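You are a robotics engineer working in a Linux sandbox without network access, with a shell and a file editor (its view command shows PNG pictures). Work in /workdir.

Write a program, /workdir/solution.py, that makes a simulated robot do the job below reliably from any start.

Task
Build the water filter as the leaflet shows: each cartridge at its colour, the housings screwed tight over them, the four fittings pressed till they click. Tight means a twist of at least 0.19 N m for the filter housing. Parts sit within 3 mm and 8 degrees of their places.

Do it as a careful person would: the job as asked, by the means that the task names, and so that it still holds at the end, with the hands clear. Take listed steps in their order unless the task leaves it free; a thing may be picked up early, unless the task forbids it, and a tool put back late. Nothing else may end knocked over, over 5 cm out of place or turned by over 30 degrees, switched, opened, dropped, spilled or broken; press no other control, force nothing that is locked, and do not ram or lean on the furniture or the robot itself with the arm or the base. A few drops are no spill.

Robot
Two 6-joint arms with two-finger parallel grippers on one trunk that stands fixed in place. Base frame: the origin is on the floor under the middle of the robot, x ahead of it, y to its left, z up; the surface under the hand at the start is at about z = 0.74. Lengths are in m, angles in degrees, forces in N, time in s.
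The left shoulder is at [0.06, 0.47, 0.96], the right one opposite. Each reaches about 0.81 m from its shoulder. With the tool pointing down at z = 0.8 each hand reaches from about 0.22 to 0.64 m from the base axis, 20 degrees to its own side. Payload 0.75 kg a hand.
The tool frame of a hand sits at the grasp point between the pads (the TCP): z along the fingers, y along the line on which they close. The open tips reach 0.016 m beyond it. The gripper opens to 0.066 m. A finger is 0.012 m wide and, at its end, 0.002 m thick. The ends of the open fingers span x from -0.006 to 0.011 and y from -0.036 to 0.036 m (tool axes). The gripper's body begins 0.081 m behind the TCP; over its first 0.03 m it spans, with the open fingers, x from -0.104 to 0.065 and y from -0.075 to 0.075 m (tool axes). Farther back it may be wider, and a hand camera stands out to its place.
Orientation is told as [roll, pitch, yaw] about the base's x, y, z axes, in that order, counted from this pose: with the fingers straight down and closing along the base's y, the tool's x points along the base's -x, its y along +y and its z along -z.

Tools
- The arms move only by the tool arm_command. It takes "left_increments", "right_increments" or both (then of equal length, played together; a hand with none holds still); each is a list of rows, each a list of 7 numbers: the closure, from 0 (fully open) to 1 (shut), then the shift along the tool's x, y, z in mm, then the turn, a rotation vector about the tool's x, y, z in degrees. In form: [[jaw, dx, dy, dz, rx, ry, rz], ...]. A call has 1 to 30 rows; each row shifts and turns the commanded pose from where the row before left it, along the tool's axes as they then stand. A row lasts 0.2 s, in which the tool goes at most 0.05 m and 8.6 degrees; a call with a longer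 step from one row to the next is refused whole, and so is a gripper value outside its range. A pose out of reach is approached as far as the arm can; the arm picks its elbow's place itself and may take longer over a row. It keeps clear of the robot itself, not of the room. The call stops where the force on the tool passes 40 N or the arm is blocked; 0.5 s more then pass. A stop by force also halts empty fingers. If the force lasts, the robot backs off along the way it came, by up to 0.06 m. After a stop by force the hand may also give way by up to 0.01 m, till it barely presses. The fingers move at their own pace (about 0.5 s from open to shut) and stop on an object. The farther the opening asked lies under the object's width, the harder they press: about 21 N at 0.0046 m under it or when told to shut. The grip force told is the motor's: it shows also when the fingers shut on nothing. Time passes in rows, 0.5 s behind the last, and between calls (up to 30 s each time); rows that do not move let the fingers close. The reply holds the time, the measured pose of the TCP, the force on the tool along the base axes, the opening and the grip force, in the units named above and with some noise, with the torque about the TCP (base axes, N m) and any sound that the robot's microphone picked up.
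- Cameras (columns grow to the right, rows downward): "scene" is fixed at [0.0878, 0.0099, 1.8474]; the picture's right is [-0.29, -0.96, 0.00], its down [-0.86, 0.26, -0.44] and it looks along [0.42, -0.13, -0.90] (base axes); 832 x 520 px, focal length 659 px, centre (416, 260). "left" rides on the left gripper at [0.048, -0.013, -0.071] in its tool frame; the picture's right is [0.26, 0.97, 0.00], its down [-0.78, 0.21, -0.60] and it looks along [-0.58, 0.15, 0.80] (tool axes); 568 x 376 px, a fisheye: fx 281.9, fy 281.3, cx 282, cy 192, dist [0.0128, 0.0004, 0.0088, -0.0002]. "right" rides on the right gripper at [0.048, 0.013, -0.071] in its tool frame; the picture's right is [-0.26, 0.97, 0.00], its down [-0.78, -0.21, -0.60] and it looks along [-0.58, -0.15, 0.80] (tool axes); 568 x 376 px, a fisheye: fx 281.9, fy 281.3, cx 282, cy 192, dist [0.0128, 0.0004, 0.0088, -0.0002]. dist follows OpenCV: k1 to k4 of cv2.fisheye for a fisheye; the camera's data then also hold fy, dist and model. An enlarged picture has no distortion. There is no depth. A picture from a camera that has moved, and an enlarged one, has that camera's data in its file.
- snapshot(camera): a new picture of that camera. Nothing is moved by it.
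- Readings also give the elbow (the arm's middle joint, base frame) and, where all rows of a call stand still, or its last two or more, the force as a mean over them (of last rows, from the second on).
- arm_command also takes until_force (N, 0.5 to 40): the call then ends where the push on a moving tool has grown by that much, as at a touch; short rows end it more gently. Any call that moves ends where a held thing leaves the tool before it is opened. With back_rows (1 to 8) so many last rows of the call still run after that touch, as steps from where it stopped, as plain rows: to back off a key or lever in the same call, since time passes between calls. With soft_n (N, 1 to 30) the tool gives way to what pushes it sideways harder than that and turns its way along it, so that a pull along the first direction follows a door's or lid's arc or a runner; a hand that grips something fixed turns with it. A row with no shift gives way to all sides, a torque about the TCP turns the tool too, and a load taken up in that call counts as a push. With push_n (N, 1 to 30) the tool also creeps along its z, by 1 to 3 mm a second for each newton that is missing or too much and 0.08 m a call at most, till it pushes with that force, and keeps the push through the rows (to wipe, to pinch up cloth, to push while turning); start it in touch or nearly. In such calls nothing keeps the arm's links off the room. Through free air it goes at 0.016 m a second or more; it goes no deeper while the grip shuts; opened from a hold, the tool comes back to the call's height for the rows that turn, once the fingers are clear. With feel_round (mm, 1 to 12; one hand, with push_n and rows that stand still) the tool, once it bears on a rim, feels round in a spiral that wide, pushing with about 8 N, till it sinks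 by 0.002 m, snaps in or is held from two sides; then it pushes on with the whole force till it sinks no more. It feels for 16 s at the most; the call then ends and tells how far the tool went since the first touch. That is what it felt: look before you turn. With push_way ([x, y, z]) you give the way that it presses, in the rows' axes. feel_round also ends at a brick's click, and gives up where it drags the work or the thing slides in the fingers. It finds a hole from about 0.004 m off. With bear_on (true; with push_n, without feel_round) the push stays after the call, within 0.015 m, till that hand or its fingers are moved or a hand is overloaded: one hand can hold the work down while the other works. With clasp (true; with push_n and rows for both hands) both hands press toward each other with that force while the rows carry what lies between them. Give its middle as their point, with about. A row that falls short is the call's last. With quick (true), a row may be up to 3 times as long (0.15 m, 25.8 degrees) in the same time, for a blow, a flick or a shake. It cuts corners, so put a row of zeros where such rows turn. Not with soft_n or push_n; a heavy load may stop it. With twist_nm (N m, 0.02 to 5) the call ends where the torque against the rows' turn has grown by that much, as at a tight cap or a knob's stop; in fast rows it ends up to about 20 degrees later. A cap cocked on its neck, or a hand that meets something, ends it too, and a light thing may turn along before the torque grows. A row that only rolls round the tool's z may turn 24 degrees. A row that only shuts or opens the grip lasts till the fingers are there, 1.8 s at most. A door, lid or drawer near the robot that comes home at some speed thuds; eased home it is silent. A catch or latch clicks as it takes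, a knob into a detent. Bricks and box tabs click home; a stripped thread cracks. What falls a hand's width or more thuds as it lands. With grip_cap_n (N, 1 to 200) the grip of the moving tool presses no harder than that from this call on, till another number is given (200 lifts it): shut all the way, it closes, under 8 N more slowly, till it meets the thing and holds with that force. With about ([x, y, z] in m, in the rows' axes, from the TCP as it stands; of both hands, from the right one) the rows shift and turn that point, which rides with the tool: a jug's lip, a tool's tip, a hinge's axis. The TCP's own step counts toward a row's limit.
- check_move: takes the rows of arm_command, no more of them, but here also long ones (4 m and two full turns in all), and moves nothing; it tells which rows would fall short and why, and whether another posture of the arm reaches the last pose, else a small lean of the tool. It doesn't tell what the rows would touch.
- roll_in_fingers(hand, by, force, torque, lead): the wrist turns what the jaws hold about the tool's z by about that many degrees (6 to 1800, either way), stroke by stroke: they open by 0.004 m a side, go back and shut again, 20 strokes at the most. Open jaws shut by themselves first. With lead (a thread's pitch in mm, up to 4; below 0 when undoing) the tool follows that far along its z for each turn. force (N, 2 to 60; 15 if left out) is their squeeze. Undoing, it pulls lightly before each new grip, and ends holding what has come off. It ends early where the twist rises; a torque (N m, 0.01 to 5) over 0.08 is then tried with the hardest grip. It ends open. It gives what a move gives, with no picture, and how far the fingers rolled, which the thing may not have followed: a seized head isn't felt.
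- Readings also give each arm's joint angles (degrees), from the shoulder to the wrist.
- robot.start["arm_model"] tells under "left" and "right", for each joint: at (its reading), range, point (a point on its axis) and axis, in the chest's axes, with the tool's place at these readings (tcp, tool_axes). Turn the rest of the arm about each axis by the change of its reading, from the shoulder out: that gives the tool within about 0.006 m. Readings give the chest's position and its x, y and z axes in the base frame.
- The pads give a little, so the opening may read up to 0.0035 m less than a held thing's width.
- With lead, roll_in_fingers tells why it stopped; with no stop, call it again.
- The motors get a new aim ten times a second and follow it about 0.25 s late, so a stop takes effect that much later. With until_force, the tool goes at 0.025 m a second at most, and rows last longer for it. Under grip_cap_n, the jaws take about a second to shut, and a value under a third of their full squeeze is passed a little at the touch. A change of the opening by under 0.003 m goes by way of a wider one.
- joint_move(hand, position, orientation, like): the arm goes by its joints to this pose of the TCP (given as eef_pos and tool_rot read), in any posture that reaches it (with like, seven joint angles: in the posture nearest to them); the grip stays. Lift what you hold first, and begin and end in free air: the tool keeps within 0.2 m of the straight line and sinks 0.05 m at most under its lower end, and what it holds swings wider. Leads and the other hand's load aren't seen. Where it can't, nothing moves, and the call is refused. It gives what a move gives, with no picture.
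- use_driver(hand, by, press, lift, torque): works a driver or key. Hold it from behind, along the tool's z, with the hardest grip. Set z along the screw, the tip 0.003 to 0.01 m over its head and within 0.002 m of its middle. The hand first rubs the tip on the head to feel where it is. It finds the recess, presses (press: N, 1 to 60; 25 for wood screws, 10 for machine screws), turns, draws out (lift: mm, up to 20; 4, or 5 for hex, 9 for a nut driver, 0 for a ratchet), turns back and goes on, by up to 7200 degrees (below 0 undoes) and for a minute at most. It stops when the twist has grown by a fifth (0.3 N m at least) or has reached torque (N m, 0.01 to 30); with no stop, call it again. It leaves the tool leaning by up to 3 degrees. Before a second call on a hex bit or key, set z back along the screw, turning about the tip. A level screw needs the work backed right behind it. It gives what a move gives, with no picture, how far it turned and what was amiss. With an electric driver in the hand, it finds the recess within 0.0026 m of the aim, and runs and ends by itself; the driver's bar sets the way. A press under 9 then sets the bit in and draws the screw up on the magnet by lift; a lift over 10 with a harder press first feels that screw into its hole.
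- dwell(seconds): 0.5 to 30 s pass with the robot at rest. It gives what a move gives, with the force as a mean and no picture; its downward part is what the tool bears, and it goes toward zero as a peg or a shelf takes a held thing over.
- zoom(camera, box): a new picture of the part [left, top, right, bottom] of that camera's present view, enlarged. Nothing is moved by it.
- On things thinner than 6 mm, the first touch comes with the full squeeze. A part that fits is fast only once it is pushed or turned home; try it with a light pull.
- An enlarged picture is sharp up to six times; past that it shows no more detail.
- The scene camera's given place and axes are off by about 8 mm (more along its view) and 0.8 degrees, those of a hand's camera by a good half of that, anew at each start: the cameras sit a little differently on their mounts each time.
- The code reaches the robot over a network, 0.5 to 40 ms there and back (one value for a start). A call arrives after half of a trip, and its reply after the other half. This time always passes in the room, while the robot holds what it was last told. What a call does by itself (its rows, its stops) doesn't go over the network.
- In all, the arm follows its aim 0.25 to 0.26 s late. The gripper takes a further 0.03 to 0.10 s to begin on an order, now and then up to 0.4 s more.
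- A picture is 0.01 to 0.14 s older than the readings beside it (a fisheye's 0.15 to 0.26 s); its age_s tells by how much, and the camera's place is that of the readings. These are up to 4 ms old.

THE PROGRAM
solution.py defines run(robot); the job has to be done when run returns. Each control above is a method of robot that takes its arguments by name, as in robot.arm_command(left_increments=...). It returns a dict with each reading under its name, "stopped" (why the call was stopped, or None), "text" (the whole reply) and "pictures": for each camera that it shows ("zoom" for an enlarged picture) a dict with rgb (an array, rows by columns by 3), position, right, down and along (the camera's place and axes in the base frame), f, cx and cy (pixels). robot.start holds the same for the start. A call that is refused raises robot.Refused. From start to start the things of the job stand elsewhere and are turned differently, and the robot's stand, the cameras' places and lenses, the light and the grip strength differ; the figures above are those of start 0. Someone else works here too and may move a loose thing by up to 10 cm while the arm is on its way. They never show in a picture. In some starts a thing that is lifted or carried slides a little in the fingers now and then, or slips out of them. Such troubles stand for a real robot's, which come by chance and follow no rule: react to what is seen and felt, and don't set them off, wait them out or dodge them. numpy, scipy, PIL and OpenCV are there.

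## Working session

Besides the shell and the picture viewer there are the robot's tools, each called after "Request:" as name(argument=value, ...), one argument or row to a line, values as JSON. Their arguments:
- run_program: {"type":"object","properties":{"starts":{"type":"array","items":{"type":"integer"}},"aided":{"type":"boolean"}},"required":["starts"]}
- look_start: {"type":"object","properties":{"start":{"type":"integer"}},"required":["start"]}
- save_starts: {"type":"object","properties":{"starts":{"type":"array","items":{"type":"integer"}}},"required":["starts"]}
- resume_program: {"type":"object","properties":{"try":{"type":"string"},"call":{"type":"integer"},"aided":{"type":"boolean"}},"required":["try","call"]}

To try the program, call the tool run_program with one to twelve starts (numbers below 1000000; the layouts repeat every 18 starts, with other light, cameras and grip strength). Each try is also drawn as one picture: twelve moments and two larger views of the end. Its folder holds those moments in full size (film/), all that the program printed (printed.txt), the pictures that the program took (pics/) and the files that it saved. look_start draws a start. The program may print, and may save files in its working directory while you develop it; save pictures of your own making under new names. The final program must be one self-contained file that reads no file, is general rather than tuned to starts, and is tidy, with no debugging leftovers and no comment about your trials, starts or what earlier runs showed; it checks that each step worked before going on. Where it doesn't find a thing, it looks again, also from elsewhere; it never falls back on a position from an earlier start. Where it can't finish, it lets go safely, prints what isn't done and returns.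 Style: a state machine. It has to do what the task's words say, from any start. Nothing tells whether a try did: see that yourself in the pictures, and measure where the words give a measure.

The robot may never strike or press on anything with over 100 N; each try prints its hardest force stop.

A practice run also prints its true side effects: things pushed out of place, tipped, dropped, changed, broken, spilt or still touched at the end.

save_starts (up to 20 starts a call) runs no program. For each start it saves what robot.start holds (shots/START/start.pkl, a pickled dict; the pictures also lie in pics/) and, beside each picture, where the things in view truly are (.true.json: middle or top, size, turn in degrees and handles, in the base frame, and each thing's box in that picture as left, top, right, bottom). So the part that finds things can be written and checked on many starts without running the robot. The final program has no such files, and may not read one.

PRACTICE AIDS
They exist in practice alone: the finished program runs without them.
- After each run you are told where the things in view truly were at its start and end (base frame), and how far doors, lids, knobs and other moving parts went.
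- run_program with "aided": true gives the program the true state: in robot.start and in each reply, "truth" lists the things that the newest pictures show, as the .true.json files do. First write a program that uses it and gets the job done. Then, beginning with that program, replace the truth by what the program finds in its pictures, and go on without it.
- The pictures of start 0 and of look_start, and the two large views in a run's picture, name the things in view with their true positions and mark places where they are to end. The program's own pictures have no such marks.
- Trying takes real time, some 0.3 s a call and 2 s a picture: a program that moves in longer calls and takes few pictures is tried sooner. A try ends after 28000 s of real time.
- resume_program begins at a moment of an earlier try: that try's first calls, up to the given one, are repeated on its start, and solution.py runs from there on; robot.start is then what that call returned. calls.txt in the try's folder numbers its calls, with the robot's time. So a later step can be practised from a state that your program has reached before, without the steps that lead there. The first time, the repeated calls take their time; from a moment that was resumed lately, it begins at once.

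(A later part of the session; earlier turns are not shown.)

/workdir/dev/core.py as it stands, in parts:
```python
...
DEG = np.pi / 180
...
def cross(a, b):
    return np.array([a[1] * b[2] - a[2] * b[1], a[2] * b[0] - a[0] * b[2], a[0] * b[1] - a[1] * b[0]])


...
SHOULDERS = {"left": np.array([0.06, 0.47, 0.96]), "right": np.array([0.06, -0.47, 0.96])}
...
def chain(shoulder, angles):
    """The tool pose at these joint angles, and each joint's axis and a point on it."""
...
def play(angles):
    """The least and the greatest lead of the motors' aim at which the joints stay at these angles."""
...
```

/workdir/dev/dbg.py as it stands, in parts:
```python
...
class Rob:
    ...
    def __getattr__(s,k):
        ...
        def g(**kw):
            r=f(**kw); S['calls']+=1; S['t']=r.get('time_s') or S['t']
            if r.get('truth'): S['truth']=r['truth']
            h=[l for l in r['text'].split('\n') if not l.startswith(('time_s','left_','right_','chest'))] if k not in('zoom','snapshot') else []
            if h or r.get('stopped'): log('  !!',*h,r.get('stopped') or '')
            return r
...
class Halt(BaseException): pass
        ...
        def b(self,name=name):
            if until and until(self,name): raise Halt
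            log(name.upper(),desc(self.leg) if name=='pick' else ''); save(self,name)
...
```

```bash
cd /workdir/runs/019_start14 && grep -v "see#" log.txt | cut -c1-260 | head -80; grep -h '!!' ../019_start{3,7,9}/log.txt | cut -c1-400
```

```text
[2 t8]   !! right joints allow a turn about the tool's z of: [170.0, -170.0] 
[2 t8]    go right [-72 -18 102   0  96   0] err [ 0.3  0.1 -0.3] [0.4 0.1 0. ]
[4 t15]   !! left joints allow a turn about the tool's z of: [170.0, -170.0] 
[4 t15]    go left [ 72 -18 102   0  96   0] err [ 0.2 -0.6 -1.4] [-0.   0.2 -0. ]
[22 t41]   !! right joints allow a turn about the tool's z of: [220.0, -120.0] 
[23 t42]   !! right joints allow a turn about the tool's z of: [220.0, -120.0] 
[24 t43]   !! right joints allow a turn about the tool's z of: [220.0, -130.0] 
[25 t45]   !! right joints allow a turn about the tool's z of: [260.0, -80.0] 
[26 t47]   !! right joints allow a turn about the tool's z of: [260.0, -80.0] 
[27 t48]   !! right joints allow a turn about the tool's z of: [260.0, -90.0] 
[28 t53]   !! right joints allow a turn about the tool's z of: [70.0, -270.0] 
[29 t55]   !! right joints allow a turn about the tool's z of: [80.0, -270.0] 
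[30 t56]   !! right joints allow a turn about the tool's z of: [70.0, -270.0] 
[31 t59]   !! right joints allow a turn about the tool's z of: [150.0, -200.0] 
[32 t60]   !! right joints allow a turn about the tool's z of: [150.0, -200.0] 
[33 t61]   !! right joints allow a turn about the tool's z of: [140.0, -200.0] 
[34 t64]   !! right joints allow a turn about the tool's z of: [170.0, -170.0] 
[34 t64]    go right [-72 -18 102   0  96   0] err [-0.4  0.9 -1.6] [-0.1 -0.   0. ]
[35 t68]   !! left joints allow a turn about the tool's z of: [180.0, -170.0] 
[36 t69]   !! left joints allow a turn about the tool's z of: [180.0, -160.0] 
[37 t70]   !! left joints allow a turn about the tool's z of: [180.0, -170.0] 
[38 t74]   !! left joints allow a turn about the tool's z of: [270.0, -70.0] 
[39 t75]   !! left joints allow a turn about the tool's z of: [270.0, -70.0] 
[40 t76]   !! left joints allow a turn about the tool's z of: [280.0, -70.0] 
[41 t81]   !! left joints allow a turn about the tool's z of: [330.0, -10.0] 
[41 t81]    go left [ -42   52   44  -13   51 -157] err [2.5 0.2 1.4] [-0.4 -0.3 -0. ]
[44 t88]   !! left joints allow a turn about the tool's z of: [120.0, -230.0] 
[45 t92]   !! left joints allow a turn about the tool's z of: [20.0, -330.0] 
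[45 t92]    go left [-51  50  48  15  50 153] err [ 0.8 -0.1 -2.3] [0.1 0.1 0.3]
[48 t98]   !! left joints allow a turn about the tool's z of: [140.0, -200.0] 
[48 t98]    go left [-42  45  61 -16  41  27] err [-1.  -0.8 -1.2] [ 0.4  0.  -0. ]
[51 t105]   !! left joints allow a turn about the tool's z of: [170.0, -170.0] 
[52 t106]   !! left joints allow a turn about the tool's z of: [170.0, -170.0] 
[52 t106]    go left [ 72 -18 102   0  96   0] err [ 0.8  0.5 -1.5] [-0.1  0.1  0.1]
[53 t112]   !! right joints allow a turn about the tool's z of: [70.0, -280.0] 
[53 t112]    go right [ 24  49  50  34  70 105] err [-1.4 -0.5  2. ] [ 0.1 -0.2 -0.1]
[56 t117]   !! right joints allow a turn about the tool's z of: [160.0, -190.0] 
[56 t117]    go right [41 39 62 -4 62 12] err [-1.2 -1.2  0.9] [-0.2  0.2 -0.1]
[59 t122]   !! right joints allow a turn about the tool's z of: [280.0, -60.0] 
[59 t122]    go right [  51   40   66  -33   56 -115] err [-0.9  0.1  1.8] [-0.1 -0.1  0. ]
[62 t129]   !! right joints allow a turn about the tool's z of: [180.0, -160.0] 
[63 t131]   !! right joints allow a turn about the tool's z of: [170.0, -170.0] 
[63 t131]    go right [-72 -18 102   0  96   0] err [-0.8 -0.8 -1.7] [-0.1 -0.   0.1]
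[65 t138]   !! right joints allow a turn about the tool's z of: [180.0, -160.0] 
[66 t139]   !! right joints allow a turn about the tool's z of: [180.0, -160.0] 
[66 t139]    go right [ 36  51  56   8  40 -14] err [-2.2  0.7  2. ] [0.2 0.1 0.1]
[68 t140]   !! right joints allow a turn about the tool's z of: [180.0, -160.0] 
[68 t140]    line z 0.8286 err [-1.   0.9  3. ] [-0.  -0.1 -0.2] F [2.0, 2.4, 2.2]
[69 t142]   !! right joints allow a turn about the tool's z of: [180.0, -160.0] 
[69 t142]    line z 0.8286 err [-0.6  1.8  2.6] [ 0.3 -0.1  0.2] F [-5.6, -2.9, 1.0]
[70 t143]   !! right joints allow a turn about the tool's z of: [180.0, -160.0] 
[70 t143]    line z 0.8086 err [-0.9 -0.5  2.9] [ 0.  -0.1  0.2] F [1.0, 0.8, 2.0]
[71 t144]   !! right joints allow a turn about the tool's z of: [180.0, -160.0] 
[71 t144]    line z 0.8086 err [ 0.8 -0.1  3.8] [ 0.3 -0.5 -0.1] F [-1.9, -1.5, 2.7]
[72 t145]   !! right joints allow a turn about the tool's z of: [180.0, -160.0] 
[72 t145]    line z 0.8086 err [ 0.9 -0.3  3.2] [ 0.1 -0.3 -0.2] F [-8.5, -5.3, 0.9]
[73 t146]   !! right joints allow a turn about the tool's z of: [180.0, -160.0] 
[73 t146]    grip 0 gap 0.0124 32.9 F [-6.3, -5.2, 2.7]
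[74 t147]   !! right joints allow a turn about the tool's z of: [180.0, -160.0] 
[74 t147] drag 0 F [-3.7 -1.4  0. ] read [18.3, 8.7, 0.8] [-15.2  -5.5   0. ] [-0.   0.3 -0.2] gap 0.0124
[75 t148]   !! right joints allow a turn about the tool's z of: [180.0, -160.0] 
[75 t148]    push [0. 0. 0.] F [10.6, 7.0, -1.8] 
[77 t156]   !! left joints allow a turn about the tool's z of: [240.0, -100.0] 
[78 t157]   !! left joints allow a turn about the tool's z of: [240.0, -100.0] 
[78 t157]    go left [-49  45  68  12  62 -70] err [ 0.1 -3.2  2. ] [-0.3 -0.2 -0.3]
[79 t159]   !! left joints allow a turn about the tool's z of: [240.0, -100.0] 
[79 t159]    line z 0.7623 err [ 0.  -1.9  3.7] [-0.1 -0.2 -0.4] F [-0.6, -1.1, 8.6]
[80 t161]   !! left joints allow a turn about the tool's z of: [240.0, -100.0] 
[80 t161]    push [ -0.  -0. -10.] F [3.6, -3.0, 30.2] 
[80 t161] hold [3.6, -3.0, 30.2] [-0.3 -0.7 -0.8]
[81 t162]   !! left joints allow a turn about the tool's z of: [240.0, -100.0] stops so far: 1, the hardest at 55 N stopped in row 3 (left hand): the force on the tool passed its limit at 55 N (the readings are from after the stop); the commanded pose is now t
[81 t162]    push [ -0.  -0. -25.] F [-1.4, 0.9, 0.9] 
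[81 t162] hold [-1.4, 0.9, 0.9] [ 0.6 -1.6  0.3]
[82 t163]   !! right joints allow a turn about the tool's z of: [180.0, -160.0] stops so far: 1, the hardest at 55 N 
[82 t163] drag 0 F [-3.7 -1.4  0. ] read [18.2, 7.8, 2.1] [-13.5  -4.8   0.2] [ 0.1 -0.1 -0.3] gap 0.0124
[83 t164]   !! right joints allow a turn about the tool's z of: [180.0, -160.0] heard: thud stops so far: 1, the hardest at 55 N 
[83 t164] drag 1 F [-4.2 -2.7  0. ] read [15.5, 10.4, 3.5] [-27.1 -11.4   0.2] [ 0.   0.1 -0.1] gap 0.0124
[84 t165]   !! right joints allow a turn about the tool's z of: [180.0, -160.0] heard: thud stops so far: 1, the hardest at 55 N 
[84 t165] drag 2 F [-3.7 -2.   0. ] read [16.9, 9.4, 4.1] [-38.8 -16.5   0. ] [-0.1  0.  -0.4] gap 0.0124
[85 t166]   !! right joints allow a turn about the tool's z of: [180.0, -160.0] stops so far: 1, the hardest at 55 N 
[2 t7]   !! right joints allow a turn about the tool's z of: [170.0, -170.0] 
[4 t14]   !! left joints allow a turn about the tool's z of: [170.0, -170.0] 
[23 t42]   !! right joints allow a turn about the tool's z of: [50.0, -300.0] 
[24 t43]   !! right joints allow a turn about the tool's z of: [50.0, -300.0] 
[25 t44]   !! right joints allow a turn about the tool's z of: [50.0, -290.0] 
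[26 t48]   !! right joints allow a turn about the tool's z of: [50.0, -300.0] 
[27 t49]   !! right joints allow a turn about the tool's z of: [40.0, -300.0] 
[28 t51]   !! right joints allow a turn about the tool's z of: [50.0, -290.0] 
[29 t54]   !! right joints allow a turn about the tool's z of: [160.0, -180.0] 
[30 t56]   !! right joints allow a turn about the tool's z of: [160.0, -180.0] 
[31 t57]   !! right joints allow a turn about the tool's z of: [160.0, -190.0] 
[32 t60]   !! right joints allow a turn about the tool's z of: [80.0, -260.0] 
[33 t61]   !! right joints allow a turn about the tool's z of: [80.0, -260.0] 
[34 t62]   !! right joints allow a turn about the tool's z of: [80.0, -260.0] 
[35 t68]   !! right joints allow a turn about the tool's z of: [170.0, -170.0] 
[36 t73]   !! left joints allow a turn about the tool's z of: [180.0, -170.0] 
[37 t74]   !! left joints allow a turn about the tool's z of: [180.0, -160.0] 
[38 t76]   !! left joints allow a turn about the tool's z of: [180.0, -170.0] 
[39 t80]   !! left joints allow a turn about the tool's z of: [230.0, -110.0] 
[40 t82]   !! left joints allow a turn about the tool's z of: [230.0, -110.0] 
[41 t83]   !! left joints allow a turn about the tool's z of: [230.0, -110.0] 
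[42 t88]   !! left joints allow a turn about the tool's z of: [320.0, -20.0] 
[45 t95]   !! left joints allow a turn about the tool's z of: [110.0, -230.0] 
[46 t99]   !! left joints allow a turn about the tool's z of: [10.0, -330.0] 
[49 t104]   !! left joints allow a turn about the tool's z of: [130.0, -210.0] 
[52 t111]   !! left joints allow a turn about the tool's z of: [170.0, -180.0] 
[53 t112]   !! left joints allow a turn about the tool's z of: [170.0, -180.0] 
[54 t118]   !! right joints allow a turn about the tool's z of: [30.0, -310.0] 
[57 t124]   !! right joints allow a turn about the tool's z of: [160.0, -180.0] 
[60 t130]   !! right joints allow a turn about the tool's z of: [290.0, -50.0] 
[63 t137]   !! right joints allow a turn about the tool's z of: [180.0, -160.0] 
[64 t138]   !! right joints allow a turn about the tool's z of: [170.0, -170.0] 
[66 t145]   !! right joints allow a turn about the tool's z of: [180.0, -160.0] 
[67 t146]   !! right joints allow a turn about the tool's z of: [180.0, -160.0] 
[69 t148]   !! right joints allow a turn about the tool's z of: [180.0, -160.0] 
[70 t149]   !! right joints allow a turn about the tool's z of: [180.0, -160.0] 
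[71 t150]   !! right joints allow a turn about the tool's z of: [180.0, -160.0] 
[72 t151]   !! right joints allow a turn about the tool's z of: [180.0, -160.0] 
[73 t152]   !! right joints allow a turn about the tool's z of: [180.0, -160.0] 
[74 t153]   !! right joints allow a turn about the tool's z of: [180.0, -160.0] 
[75 t154]   !! right joints allow a turn about the tool's z of: [180.0, -160.0] 
[76 t155]   !! right joints allow a turn about the tool's z of: [180.0, -160.0] 
[77 t156]   !! right joints allow a turn about the tool's z of: [180.0, -160.0] 
[79 t166]   !! left joints allow a turn about the tool's z of: [50.0, -290.0] 
[80 t168]   !! left joints allow a turn about the tool's z of: [30.0, -310.0] 
[81 t170]   !! left joints allow a turn about the tool's z of: [30.0, -310.0] 
[82 t171]   !! left joints allow a turn about the tool's z of: [30.0, -310.0] 
[83 t172]   !! left joints allow a turn about the tool's z of: [30.0, -310.0] stops so far: 1, the hardest at 47 N stopped in row 3 (left hand): the force on the tool passed its limit at 47 N (the readings are from after the stop); the commanded pose is now the measured one stopped in row 3 (left hand): the force on the tool passed its limit at 47 N (the readings are from after the stop); the comm
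[84 t174]   !! right joints allow a turn about the tool's z of: [180.0, -160.0] stops so far: 1, the hardest at 47 N 
[85 t175]   !! right joints allow a turn about the tool's z of: [180.0, -160.0] heard: thud, thud stops so far: 1, the hardest at 47 N 
[86 t176]   !! right joints allow a turn about the tool's z of: [180.0, -160.0] heard: thud stops so far: 1, the hardest at 47 N 
[87 t177]   !! right joints allow a turn about the tool's z of: [180.0, -60.0] stops so far: 1, the hardest at 47 N 
[89 t178]   !! right joints allow a turn about the tool's z of: [190.0, -60.0] stops so far: 1, the hardest at 47 N 
[90 t180]   !! right hand out of reach, approached as far as the arm can: row 3 (row 3: the arm would meet the other arm; short by 0.023 m and 3.0 degrees) right joints allow a turn about the tool's z of: [180.0, 0.0] stops so far: 1, the hardest at 47 N 
[91 t180]   !! right hand out of reach, approached as far as the arm can: row 1 (row 1: the arm would meet the other arm; short by 0.015 m and 2.0 degrees) right joints allow a turn about the tool's z of: [180.0, 0.0] stops so far: 1, the hardest at 47 N 
[92 t182]   !! right joints allow a turn about the tool's z of: [180.0, -50.0] stops so far: 1, the hardest at 47 N 
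[93 t183]   !! right joints allow a turn about the tool's z of: [190.0, -50.0] stops so far: 1, the hardest at 47 N 
[94 t184]   !! right joints allow a turn about the tool's z of: [190.0, -50.0] stops so far: 1, the hardest at 47 N 
[95 t185]   !! right joints allow a turn about the tool's z of: [180.0, -60.0] stops so far: 1, the hardest at 47 N 
[96 t186]   !! right joints allow a turn about the tool's z of: [180.0, -50.0] stops so far: 1, the hardest at 47 N 
[97 t187]   !! right joints allow a turn about the tool's z of: [180.0, -50.0] stops so far: 1, the hardest at 47 N 
[98 t188]   !! right joints allow a turn about the tool's z of: [190.0, -50.0] stops so far: 1, the hardest at 47 N 
[99 t190]   !! right joints allow a turn about the tool's z of: [190.0, -50.0] stops so far: 1, the hardest at 47 N 
[100 t191]   !! right joints allow a turn about the tool's z of: [190.0, -50.0] stops so far: 1, the hardest at 47 N 
[101 t192]   !! right joints allow a turn about the tool's z of: [190.0, -50.0] stops so far: 1, the hardest at 47 N 
[102 t193]   !! right joints allow a turn about the tool's z of: [190.0, -50.0] stops so far: 1, the hardest at 47 N 
[103 t194]   !! right joints allow a turn about the tool's z of: [190.0, -160.0] stops so far: 1, the hardest at 47 N 
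[105 t196]   !! left joints allow a turn about the tool's z of: [30.0, -310.0] stops so far: 1, the hardest at 47 N 
[106 t197]   !! right joints allow a turn about the tool's z of: [190.0, -160.0] stops so far: 1, the hardest at 47 N 
[107 t198]   !! left joints allow a turn about the tool's z of: [30.0, -310.0] stops so far: 1, the hardest at 47 N 
[108 t200]   !! right joints allow a turn about the tool's z of: [190.0, -160.0] stops so far: 1, the hardest at 47 N 
[2 t7]   !! right joints allow a turn about the tool's z of: [170.0, -170.0] 
[4 t14]   !! left joints allow a turn about the tool's z of: [170.0, -170.0] 
[23 t42]   !! right joints allow a turn about the tool's z of: [70.0, -270.0] 
[24 t44]   !! right joints allow a turn about the tool's z of: [80.0, -270.0] 
[25 t45]   !! right joints allow a turn about the tool's z of: [70.0, -270.0] 
[26 t49]   !! right joints allow a turn about the tool's z of: [220.0, -120.0] 
[27 t51]   !! right joints allow a turn about the tool's z of: [220.0, -120.0] 
[28 t52]   !! right joints allow a turn about the tool's z of: [220.0, -130.0] 
[29 t54]   !! right joints allow a turn about the tool's z of: [210.0, -140.0] 
[30 t56]   !! right joints allow a turn about the tool's z of: [210.0, -130.0] 
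[31 t57]   !! right joints allow a turn about the tool's z of: [200.0, -140.0] 
[32 t60]   !! right joints allow a turn about the tool's z of: [150.0, -190.0] 
[33 t61]   !! right joints allow a turn about the tool's z of: [150.0, -190.0] 
[34 t62]   !! right joints allow a turn about the tool's z of: [150.0, -190.0] 
[35 t66]   !! right joints allow a turn about the tool's z of: [170.0, -170.0] 
[36 t71]   !! left joints allow a turn about the tool's z of: [140.0, -210.0] 
[37 t72]   !! left joints allow a turn about the tool's z of: [140.0, -200.0] 
[38 t74]   !! left joints allow a turn about the tool's z of: [130.0, -210.0] 
[39 t77]   !! left joints allow a turn about the tool's z of: [230.0, -110.0] 
[40 t78]   !! left joints allow a turn about the tool's z of: [230.0, -120.0] 
[41 t80]   !! left joints allow a turn about the tool's z of: [230.0, -110.0] 
[42 t84]   !! left joints allow a turn about the tool's z of: [200.0, -140.0] 
[45 t87]   !! left joints allow a turn about the tool's z of: [150.0, -190.0] 
[48 t90]   !! left joints allow a turn about the tool's z of: [90.0, -250.0] 
[51 t97]   !! left joints allow a turn about the tool's z of: [170.0, -170.0] 
[52 t104]   !! right joints allow a turn about the tool's z of: [70.0, -280.0] 
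[55 t108]   !! right joints allow a turn about the tool's z of: [160.0, -180.0] 
[58 t114]   !! right joints allow a turn about the tool's z of: [290.0, -50.0] 
[61 t121]   !! right joints allow a turn about the tool's z of: [180.0, -160.0] 
[62 t122]   !! right joints allow a turn about the tool's z of: [170.0, -170.0] 
[64 t129]   !! right joints allow a turn about the tool's z of: [160.0, -180.0] 
[65 t131]   !! right joints allow a turn about the tool's z of: [160.0, -180.0] 
[67 t132]   !! right joints allow a turn about the tool's z of: [160.0, -180.0] 
[68 t133]   !! right joints allow a turn about the tool's z of: [160.0, -180.0] 
[69 t134]   !! right joints allow a turn about the tool's z of: [160.0, -180.0] 
[70 t135]   !! right joints allow a turn about the tool's z of: [160.0, -180.0] 
[71 t136]   !! right joints allow a turn about the tool's z of: [160.0, -180.0] 
[72 t137]   !! right joints allow a turn about the tool's z of: [160.0, -190.0] 
[73 t138]   !! right joints allow a turn about the tool's z of: [160.0, -190.0] 
[75 t147]   !! left joints allow a turn about the tool's z of: [60.0, -280.0] 
[76 t150]   !! left joints allow a turn about the tool's z of: [30.0, -310.0] 
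[77 t152]   !! left joints allow a turn about the tool's z of: [30.0, -310.0] 
[78 t153]   !! left joints allow a turn about the tool's z of: [30.0, -310.0] 
[79 t154]   !! left joints allow a turn about the tool's z of: [30.0, -310.0] stops so far: 1, the hardest at 43 N stopped in row 3 (left hand): the force on the tool passed its limit at 43 N (the readings are from after the stop); the commanded pose is now the measured one stopped in row 3 (left hand): the force on the tool passed its limit at 43 N (the readings are from after the stop); the comm
[80 t156]   !! right joints allow a turn about the tool's z of: [160.0, -190.0] stops so far: 1, the hardest at 43 N 
[81 t157]   !! right joints allow a turn about the tool's z of: [160.0, -190.0] stops so far: 1, the hardest at 43 N 
[82 t158]   !! right joints allow a turn about the tool's z of: [150.0, -190.0] heard: thud stops so far: 1, the hardest at 43 N 
[83 t159]   !! right joints allow a turn about the tool's z of: [150.0, -200.0] stops so far: 1, the hardest at 43 N 
[84 t160]   !! right joints allow a turn about the tool's z of: [150.0, -200.0] stops so far: 1, the hardest at 43 N 
[86 t162]   !! right joints allow a turn about the tool's z of: [150.0, -200.0] stops so far: 1, the hardest at 43 N 
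[87 t163]   !! right joints allow a turn about the tool's z of: [150.0, -200.0] stops so far: 1, the hardest at 43 N 
[88 t164]   !! right joints allow a turn about the tool's z of: [140.0, -70.0] stops so far: 1, the hardest at 43 N 
[89 t165]   !! right joints allow a turn about the tool's z of: [140.0, -200.0] stops so far: 1, the hardest at 43 N 
[91 t167]   !! left joints allow a turn about the tool's z of: [30.0, -140.0] stops so far: 1, the hardest at 43 N 
[92 t168]   !! right joints allow a turn about the tool's z of: [140.0, -200.0] stops so far: 1, the hardest at 43 N 
[93 t169]   !! left joints allow a turn about the tool's z of: [30.0, -310.0] stops so far: 1, the hardest at 43 N 
[94 t170]   !! right joints allow a turn about the tool's z of: [150.0, -200.0] stops so far: 1, the hardest at 43 N 
[2 t7]   !! right joints allow a turn about the tool's z of: [170.0, -170.0] 
[4 t14]   !! left joints allow a turn about the tool's z of: [170.0, -170.0] 
[5 t15]   !! left joints allow a turn about the tool's z of: [170.0, -170.0] 
[24 t42]   !! right joints allow a turn about the tool's z of: [240.0, -110.0] 
[25 t43]   !! right joints allow a turn about the tool's z of: [230.0, -110.0] 
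[26 t44]   !! right joints allow a turn about the tool's z of: [240.0, -100.0] 
[27 t47]   !! right joints allow a turn about the tool's z of: [230.0, -120.0] 
[28 t49]   !! right joints allow a turn about the tool's z of: [230.0, -120.0] 
[29 t50]   !! right joints allow a turn about the tool's z of: [230.0, -110.0] 
[30 t53]   !! right joints allow a turn about the tool's z of: [170.0, -170.0] 
[31 t54]   !! right joints allow a turn about the tool's z of: [170.0, -170.0] 
[32 t56]   !! right joints allow a turn about the tool's z of: [170.0, -170.0] 
[33 t60]   !! right joints allow a turn about the tool's z of: [50.0, -290.0] 
[34 t62]   !! right joints allow a turn about the tool's z of: [60.0, -290.0] 
[35 t63]   !! right joints allow a turn about the tool's z of: [50.0, -290.0] 
[36 t67]   !! right joints allow a turn about the tool's z of: [170.0, -170.0] 
[37 t71]   !! left joints allow a turn about the tool's z of: [140.0, -210.0] 
[38 t72]   !! left joints allow a turn about the tool's z of: [140.0, -210.0] 
[39 t74]   !! left joints allow a turn about the tool's z of: [140.0, -200.0] 
[40 t77]   !! left joints allow a turn about the tool's z of: [180.0, -170.0] 
[41 t78]   !! left joints allow a turn about the tool's z of: [170.0, -170.0] 
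[42 t80]   !! left joints allow a turn about the tool's z of: [180.0, -170.0] 
[43 t84]   !! left joints allow a turn about the tool's z of: [330.0, -10.0] 
[46 t90]   !! left joints allow a turn about the tool's z of: [200.0, -140.0] 
[49 t97]   !! left joints allow a turn about the tool's z of: [10.0, -330.0] 
[52 t104]   !! left joints allow a turn about the tool's z of: [140.0, -200.0] 
[53 t106]   !! left joints allow a turn about the tool's z of: [170.0, -170.0] 
[54 t112]   !! right joints allow a turn about the tool's z of: [70.0, -280.0] 
[57 t117]   !! right joints allow a turn about the tool's z of: [160.0, -180.0] 
[60 t123]   !! right joints allow a turn about the tool's z of: [290.0, -50.0] 
[63 t130]   !! right joints allow a turn about the tool's z of: [180.0, -160.0] 
[64 t132]   !! right joints allow a turn about the tool's z of: [170.0, -170.0] 
[66 t138]   !! right joints allow a turn about the tool's z of: [160.0, -180.0] 
[67 t140]   !! right joints allow a turn about the tool's z of: [160.0, -180.0] 
[69 t141]   !! right joints allow a turn about the tool's z of: [160.0, -180.0] 
[70 t142]   !! right joints allow a turn about the tool's z of: [160.0, -180.0] 
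[71 t144]   !! right joints allow a turn about the tool's z of: [160.0, -180.0] 
[72 t145]   !! right joints allow a turn about the tool's z of: [160.0, -180.0] 
[73 t146]   !! right joints allow a turn about the tool's z of: [160.0, -180.0] 
[74 t146]   !! right joints allow a turn about the tool's z of: [160.0, -180.0] 
[75 t148]   !! right joints allow a turn about the tool's z of: [160.0, -180.0] 
[76 t149]   !! right joints allow a turn about the tool's z of: [160.0, -180.0] 
[78 t158]   !! left joints allow a turn about the tool's z of: [140.0, -200.0] 
[79 t160]   !! left joints allow a turn about the tool's z of: [140.0, -200.0] 
[80 t162]   !! left joints allow a turn about the tool's z of: [140.0, -200.0] 
[81 t164]   !! left joints allow a turn about the tool's z of: [140.0, -200.0] 
[82 t165]   !! left joints allow a turn about the tool's z of: [140.0, -200.0] stops so far: 1, the hardest at 50 N stopped in row 3 (left hand): the force on the tool passed its limit at 50 N (the readings are from after the stop); the commanded pose is now the measured one stopped in row 3 (left hand): the force on the tool passed its limit at 50 N (the readings are from after the stop); the com
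[83 t166]   !! right joints allow a turn about the tool's z of: [160.0, -180.0] stops so far: 1, the hardest at 50 N 
[84 t167]   !! right joints allow a turn about the tool's z of: [160.0, -180.0] stops so far: 1, the hardest at 50 N 
[85 t168]   !! right joints allow a turn about the tool's z of: [160.0, -180.0] stops so far: 1, the hardest at 50 N 
[86 t169]   !! right joints allow a turn about the tool's z of: [160.0, -190.0] stops so far: 1, the hardest at 50 N 
[87 t171]   !! right joints allow a turn about the tool's z of: [160.0, -190.0] stops so far: 1, the hardest at 50 N 
[89 t172]   !! right joints allow a turn about the tool's z of: [160.0, -190.0] stops so far: 1, the hardest at 50 N 
[90 t173]   !! right joints allow a turn about the tool's z of: [160.0, -70.0] stops so far: 1, the hardest at 50 N 
[91 t174]   !! right joints allow a turn about the tool's z of: [150.0, -70.0] stops so far: 1, the hardest at 50 N stopped in row 3 (right hand): the held thing left the tool; the commanded pose is now the measured one stopped in row 3 (right hand): the held thing left the tool; the commanded pose is now the measured one
[92 t176]   !! right joints allow a turn about the tool's z of: [150.0, -70.0] stops so far: 1, the hardest at 50 N 
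[94 t177]   !! left joints allow a turn about the tool's z of: [140.0, -200.0] stops so far: 1, the hardest at 50 N 
[95 t178]   !! right joints allow a turn about the tool's z of: [150.0, -60.0] stops so far: 1, the hardest at 50 N 
[96 t180]   !! left joints allow a turn about the tool's z of: [140.0, -200.0] stops so far: 1, the hardest at 50 N 
[97 t181]   !! right joints allow a turn about the tool's z of: [150.0, -190.0] stops so far: 1, the hardest at 50 N 
```

```bash
cd /workdir/dev && python3 - <<'EOF'
p='dbg.py'; s=open(p).read()
s=s.replace("""h=[l for l in r['text'].split('\\n') if not l.startswith(('time_s','left_','right_','chest'))]""","""h=[l[:170] for l in r['text'].split('\\n') if not l.startswith(('time_s','left_','right_','chest','stops so','stopped')) and 'joints allow' not in l]""").replace("r.get('stopped') or '')","(r.get('stopped') or '')[:110])")
open(p,'w').write(s)
EOF
cat > fit_k.py <<'EOF'
from core import *
import pickle,glob,sys
np.set_printoptions(precision=2,suppress=True,linewidth=200)
def load(pat):
    out=[]
    for f in sorted(glob.glob(pat)):
        h=open(f,'rb')
        while True:
            try: out.append((f,)+pickle.load(h))
            except EOFError: break
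    return out
if __name__=='__main__':
  D=load('../runs/019_*/cmd.pkl'); rows=[]
  for f,call,side,aim,rd,prev,rest,known,F,T,held,who in D:
    if not known: continue
    tool,axes,pl=chain(SHOULDERS[side],rd); J=np.vstack([np.cross(axes,tool[:3,3]-pl).T,axes.T]); tau=-J.T@np.concatenate([F,T]); b=play(rd)
    rows.append((who,f,(aim-rd-b.mean(0)),tau,np.sign(rd-prev[1])*(np.abs(rd-prev[1])>.3*DEG),(b[1]-b[0])/2,rest,np.array(F),rd))
  for who in ('wiggle','follow','drag','push'):
    R=[r for r in rows if r[0]==who]; L=np.array([r[2] for r in R]); T=np.array([r[3] for r in R]); Wd=np.array([r[4] for r in R]); H=np.array([r[5] for r in R])
    print(who,len(R),'slope',(L*T).sum(0)/(L*L).sum(0),'corr',np.array([np.corrcoef(L[:,j],T[:,j])[0,1] for j in range(6)]))
    if who in('wiggle','follow'): print('    lead/half',np.array([np.mean((L/H*Wd)[Wd[:,j]!=0,j]) for j in range(6)]),'sd',np.array([np.std((L/H*Wd)[Wd[:,j]!=0,j]) for j in range(6)]),'mean',L.mean(0)/DEG,'tau',np.array([np.mean((T*Wd)[Wd[:,j]!=0,j]) for j in range(6)]))
  for r in [r for r in rows if r[0]=='push' and r[7][2]>15]+[r for r in rows if r[0]=='drag'][::4]: print(r[0],r[1][12:20],r[2]/DEG,r[3],r[7])
EOF
python3 fit_k.py
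```

```text
wiggle 72 slope [ 18.33   5.26 138.62   4.79 -48.66   1.11] corr [ 0.13  0.2   0.79  0.13 -0.28  0.18]
    lead/half [1.08 1.14 0.93 0.64 1.37 1.05] sd [1.23 0.34 0.86 1.21 1.81 1.64] mean [ 0.03  0.19 -0.11  0.06 -0.05 -0.02] tau [ 0.06  0.15  1.42  0.04 -0.22  0.01]
follow 78 slope [ -9.08  20.36  37.74   0.53 -52.25   0.69] corr [-0.1   0.31  0.36  0.04 -0.27  0.19]
    lead/half [1.11 1.23 0.67 0.43 1.46 0.99] sd [3.42 0.32 2.51 1.25 2.17 1.49] mean [ 0.03  0.34  0.11 -0.03  0.02  0.03] tau [-0.05  0.41  1.57  0.    0.02  0.01]
drag 43 slope [ 58.08 143.67  47.34  20.35 139.61   1.14] corr [ 0.12  0.99 -0.22  0.51  0.44  0.41]
push 15 slope [ -4.98 184.1   -2.25  18.33 115.61  -0.66] corr [-0.08  0.98 -0.18  0.48  0.76 -0.12]
push start14/ [-0.18  5.06  1.37 -1.32  0.73 -0.07] [-0.28 17.73 10.33 -0.93  1.64 -0.06] [ 3.6 -3.  30.2]
push start3/c [-0.09  4.98  1.47 -0.19  0.19 -0.07] [-0.26 15.9   7.85 -0.25  0.2   0.07] [-0.1  0.9 29.3]
push start7/c [-0.21  5.4   1.7  -0.98  0.76 -0.18] [-1.18 16.92  8.88 -1.09  1.03 -0.03] [ 1.7  1.3 28.5]
push start9/c [0.15 5.38 1.77 0.74 0.67 0.03] [ 1.34 15.91  7.65  0.89  0.4   0.05] [-3.9  2.6 27.5]
drag start14/ [ 0.95  0.52  0.3   0.68  0.88 -0.4 ] [2.77 3.37 5.96 0.31 3.32 0.01] [18.3  8.7  0.8]
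drag start14/ [ 0.48  2.52  1.7   0.41  2.09 -0.71] [ 2.13 11.2  11.73 -0.03  5.2  -0.07] [17.3  9.6 13.2]
drag start14/ [ 0.06 -2.24  0.15  1.46  0.35 -2.16] [ 0.73 -2.35  2.66 -0.09  1.48 -0.11] [11.9  8.6 -8.3]
drag start3/c [1.73 4.   2.69 0.12 1.63 1.25] [ 4.81 16.09 14.98  0.51  6.52  0.17] [22.9 11.3 19.2]
drag start3/c [ 5.76 -2.31  8.54 -0.    1.93  2.77] [ 7.55 -1.22  5.    0.98  3.33  0.11] [24.5  6.6 -7.9]
drag start3/c [ 3.07 -2.25  8.7  -1.17  1.6   2.6 ] [ 0.27 -1.04  4.17 -0.03  2.63  0.01] [12.8 12.6 -7. ]
drag start3/c [ 3.16 -2.24  8.71 -0.96  1.53  2.37] [ 0.76 -1.61  4.63  0.01  2.86 -0.  ] [15.8 14.4 -8.5]
drag start7/c [ 1.61  0.11  1.26  0.5  -0.01  0.61] [4.33 4.24 5.85 0.99 3.02 0.06] [17.8  5.2  2.4]
drag start7/c [1.07 2.52 2.03 0.15 0.83 0.5 ] [ 2.23 12.44 11.75  0.84  4.34 -0.07] [15.6  8.  16.8]
drag start9/c [ 1.36  0.43  0.48  0.77  0.73 -0.47] [ 4.18  3.75  5.56  0.97  3.11 -0.18] [16.8  3.7  1.9]
drag start9/c [0.94 2.46 1.75 0.37 1.02 0.04] [ 2.71 11.47 11.99  1.06  4.42 -0.01] [18.7  8.  16.4]
```

```bash
cd /workdir/dev && cat > t4.py <<'EOF'
from fit_k import *
D=[d for d in load('../runs/019_*/cmd.pkl') if d[7] and not ('start3/' in d[0] and d[1]>88)]
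rows=[]
for f,call,side,aim,rd,prev,rest,known,F,T,held,who in D:
    tool,axes,pl=chain(SHOULDERS[side],rd); J=np.vstack([np.cross(axes,tool[:3,3]-pl).T,axes.T]); tau=-J.T@np.concatenate([F,T]); b=play(rd)
    way=np.sign(rd-prev[1])*(np.abs(rd-prev[1])>.25*DEG)
    rows.append((who in('drag','push'),(aim-rd)/DEG,tau,way,b.mean(0)/DEG,(b[1]-b[0])/2/DEG,rd/DEG,np.abs(rd-prev[1])/DEG,rest))
c=np.array([r[0] for r in rows]); L,T,Wd,M,H,Q,Dq=(np.array([r[k] for r in rows]) for k in range(1,8))
for j in range(6):
    m=c; A=np.column_stack([T[m,j],(Wd*H)[m,j],np.ones(m.sum())]); x=np.linalg.lstsq(A,(L-M)[m,j],rcond=None)[0]
    m=~c&(Wd[:,j]!=0); B=np.column_stack([np.ones(m.sum()),M[m,j],Wd[m,j],Wd[m,j]*np.abs(M[m,j])]); y=np.linalg.lstsq(B,L[m,j],rcond=None)[0]
    print(j+1,'K',(57.3/x[0]).round(),x[1:],'rms',np.std(A@x-(L-M)[c,j]).round(2),' free: const,sag x,fr,fr per sag',y,'rms',np.std(B@y-L[m,j]).round(2))
# J2 free residual vs other features
j=1; m=~c&(Wd[:,j]!=0)
for w in (1,-1):
    k=m&(Wd[:,j]==w); o=np.argsort(M[k,j]); print(w,np.array([M[k,j],L[k,j],Q[k,1]]).T[o][::4].T)
EOF
python3 t4.py
```

```text
1 K 166.0 [0.22 0.02] rms 0.17  free: const,sag x,fr,fr per sag [0.01 0.   0.15 0.  ] rms 0.16
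2 K 185.0 [1.3  0.21] rms 0.41  free: const,sag x,fr,fr per sag [-0.15  0.81  0.42  0.52] rms 0.28
3 K 340.0 [-0.17 -0.01] rms 0.34  free: const,sag x,fr,fr per sag [ 1.32  5.83 -0.87  4.33] rms 0.42
4 K 104.0 [0.3  0.07] rms 0.5  free: const,sag x,fr,fr per sag [0.02 1.16 0.06 0.54] rms 0.25
5 K 229.0 [ 1.13 -0.  ] rms 0.36  free: const,sag x,fr,fr per sag [-0.02  0.22  0.18  0.66] rms 0.29
6 K 11.0 [-0.6   0.06] rms 0.53  free: const,sag x,fr,fr per sag [0.01 0.   0.18 0.  ] rms 0.29
1 [[ -1.99  -1.97  -1.93  -1.89  -1.88  -1.86  -1.83  -1.8   -1.73  -1.64  -1.34  -1.3   -1.28  -1.15  -0.9   -0.79  -0.65  -0.47]
 [ -0.77   0.92  -0.37  -0.34  -0.11  -0.09  -0.17   0.07  -0.7   -0.12  -0.41  -0.18  -0.11   0.05   0.14   0.06   0.13   0.12]
 [ 61.66  56.31  56.23  52.74  48.02  56.37  55.08  42.73  44.86  32.95  17.47  14.53  15.29   7.56  -4.28  -9.24 -16.34 -26.46]]
-1 [[ -1.94  -1.88  -1.8   -1.72  -1.42  -1.27  -1.11  -0.88  -0.73  -0.63  -0.6   -0.6   -0.6   -0.6   -0.59  -0.55]
 [ -3.45  -3.08  -3.25  -2.6   -3.05  -1.08  -1.94  -1.61  -2.08  -0.53  -1.57  -1.54  -1.52  -1.33  -1.21  -1.1 ]
 [ 53.96  50.26  44.55  38.87  25.82  12.27   5.54  -6.17 -14.34 -15.02 -17.41 -17.73 -17.75 -17.94 -18.06 -18.82]]
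```

```bash
cd /workdir
grep -n -A14 "PICK inlet" runs/017_start15/log.txt | head -42 | cut -c1-170; grep -c . runs/017_start15/calls.txt; grep -h -i "out of reach\|would meet" runs/017_start15/*.txt | head -3 | cut -c1-250
```

```text
547:[591 t1126] PICK inlet elbow right w34 26>64 board c3.2
548-[593 t1138]    go right [ 65  19 121 -31  53 -57] err [2.8 2.4 3.3] [ 0.7 -1.3 -0. ]
549-[594 t1138]     see#173 inlet elbow True sup 0.95 n 311 st 5.0 [-2.2 -3.8 -0.6] [-0.1  0.4  0.2]
550-[595 t1140]    line z 0.8123 err [2.9 0.7 1.9] [ 0.1 -0.9 -0.2] F [2.5, 5.3, -3.0]
551-[596 t1141]    line z 0.7853 err [ 2.9 -1.6 15.4] [ 0.  -0.9 -0.9] F [0.5, 2.2, 1.7]
552-[597 t1141]     see#174 inlet elbow True sup 0.94 n 304 st 1.8 [ 0.1 -0.5 -1.1] [-0.4  0.5 -0. ]
553-[598 t1142]    line z 0.785 err [ 2.6 -1.9 14.3] [-0.3 -0.9 -0.8] F [0.7, 2.0, 2.3]
554-[599 t1143]    line z 0.767 err [ 3.  -3.7 32.7] [-0.7 -1.5 -1. ] F [-0.3, 1.5, 1.6]
555-[600 t1144]    line z 0.767 err [ 4.9  2.3 33.7] [ 0.3 -1.8 -0.9] F [-3.5, -4.5, 1.6]
556-[601 t1145]    line z 0.767 err [ 4.2 -3.5 35.5] [-0.7 -2.  -1.3] F [0.5, 0.9, 2.8]
557-[602 t1146]    grip 0.048 gap 0.0475 0.0 F [0.6, 1.8, 2.2]
558-[603 t1148]    line z 0.8472 err [ 3.7 -0.6 43.4] [-0.8 -2.2 -0.9] F [0.4, -1.0, -4.3]
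559-[603 t1148] Setback: the fingers did not get round the inlet elbow.
560-[603 t1148] CHOOSE 
561:[604 t1148] PICK inlet elbow right w34 26>64 board c3.2
562-[605 t1152]    go right [ 65  18 123 -32  52 -57] err [ 4.6 -2.7 30.6] [-0.7 -2.5 -1. ]
563-[606 t1152]     see#175 inlet elbow True sup 0.95 n 313 st 1.7 [-0.5 -0.9 -0.4] [-1.2  0.7  0. ]
564-[607 t1153]    line z 0.8121 err [ 1.1 -5.8 26.6] [-1.1 -0.8 -1.1] F [-0.1, 1.6, 2.9]
565-[608 t1155]    line z 0.7851 err [  1.5 -10.3  23.6] [-1.2 -1.1 -1.4] F [0.1, 2.2, 2.8]
566-[609 t1155]     see#176 inlet elbow True sup 0.96 n 310 st 1.3 [ 0.2  0.5 -0.4] [-0.9  0.6  0. ]
567-[610 t1157]    line z 0.7852 err [ 3.5 -3.6 22.2] [-0.3 -1.6 -1.1] F [-2.5, -4.4, 1.4]
568-[611 t1159]    line z 0.7672 err [ 4.2 -1.6 33.1] [-0.2 -2.1 -1.4] F [-1.0, -2.5, 2.4]
569-[612 t1160]    line z 0.7672 err [ 4.  -8.1 36.3] [-0.5 -2.3 -2.3] F [-0.5, 1.5, 2.2]
570-[613 t1161]    line z 0.7672 err [ 5.9 -1.7 35.1] [ 0.2 -2.5 -1.3] F [-1.1, -2.7, 2.7]
571-[614 t1162]    grip 0.048 gap 0.0475 0.1 F [-2.0, -3.0, 3.0]
572-[615 t1164]    line z 0.8468 err [ 4.4  1.6 53.9] [-0.7 -3.4 -1.1] F [0.8, -1.2, -4.3]
573-[615 t1164] Setback: the fingers did not get round the inlet elbow.
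574-[615 t1164] CHOOSE 
575:[616 t1164] PICK inlet elbow right w34 26>64 board c3.2
576-[617 t1168]    go right [ 65  19 122 -31  53 -57] err [ 0.8 -1.8 29. ] [ 0.1 -2.1 -2.7]
577-[618 t1168]     see#177 inlet elbow True sup 0.95 n 301 st 1.9 [-0.8 -0.7 -0.6] [-0.9  0.4 -0. ]
578-[619 t1169]    line z 0.8121 err [ 4.7 -6.4 26.7] [-1.2 -1.8 -0.3] F [0.6, 2.6, 2.8]
579-[620 t1171]    line z 0.7851 err [ 2.  -9.9 22.2] [-0.6 -1.3 -1.9] F [0.4, 1.8, 2.0]
580-[621 t1171]     see#178 inlet elbow True sup 0.96 n 304 st 1.4 [-0.1 -0.6 -0.6] [-0.6  0.9 -0. ]
581-[622 t1172]    line z 0.7851 err [ 2.3 -5.  20.9] [-1.  -1.2  0.1] F [-1.5, -4.7, 1.3]
582-[623 t1174]    line z 0.7671 err [ 3.7 -1.2 33. ] [ 0.  -1.7 -0.8] F [-0.8, -1.6, 3.5]
583-[624 t1175]    line z 0.7671 err [ 7.8 -0.5 34.9] [ 0.7 -2.2 -1.4] F [-0.8, 1.9, 2.1]
584-[625 t1176]    line z 0.7671 err [ 4.3 -6.1 36.4] [-0.4 -2.2 -1. ] F [1.5, 0.4, 3.4]
585-[626 t1177]    grip 0.048 gap 0.0475 0.0 F [0.9, 1.4, 2.6]
586-[627 t1179]    line z 0.8477 err [ 4.9  5.4 66.1] [-0.6 -4.6 -2. ] F [-0.3, -1.2, -4.2]
587-[627 t1179] Setback: the fingers did not get round the inlet elbow.
588-[627 t1179] CHOOSE 
696
```

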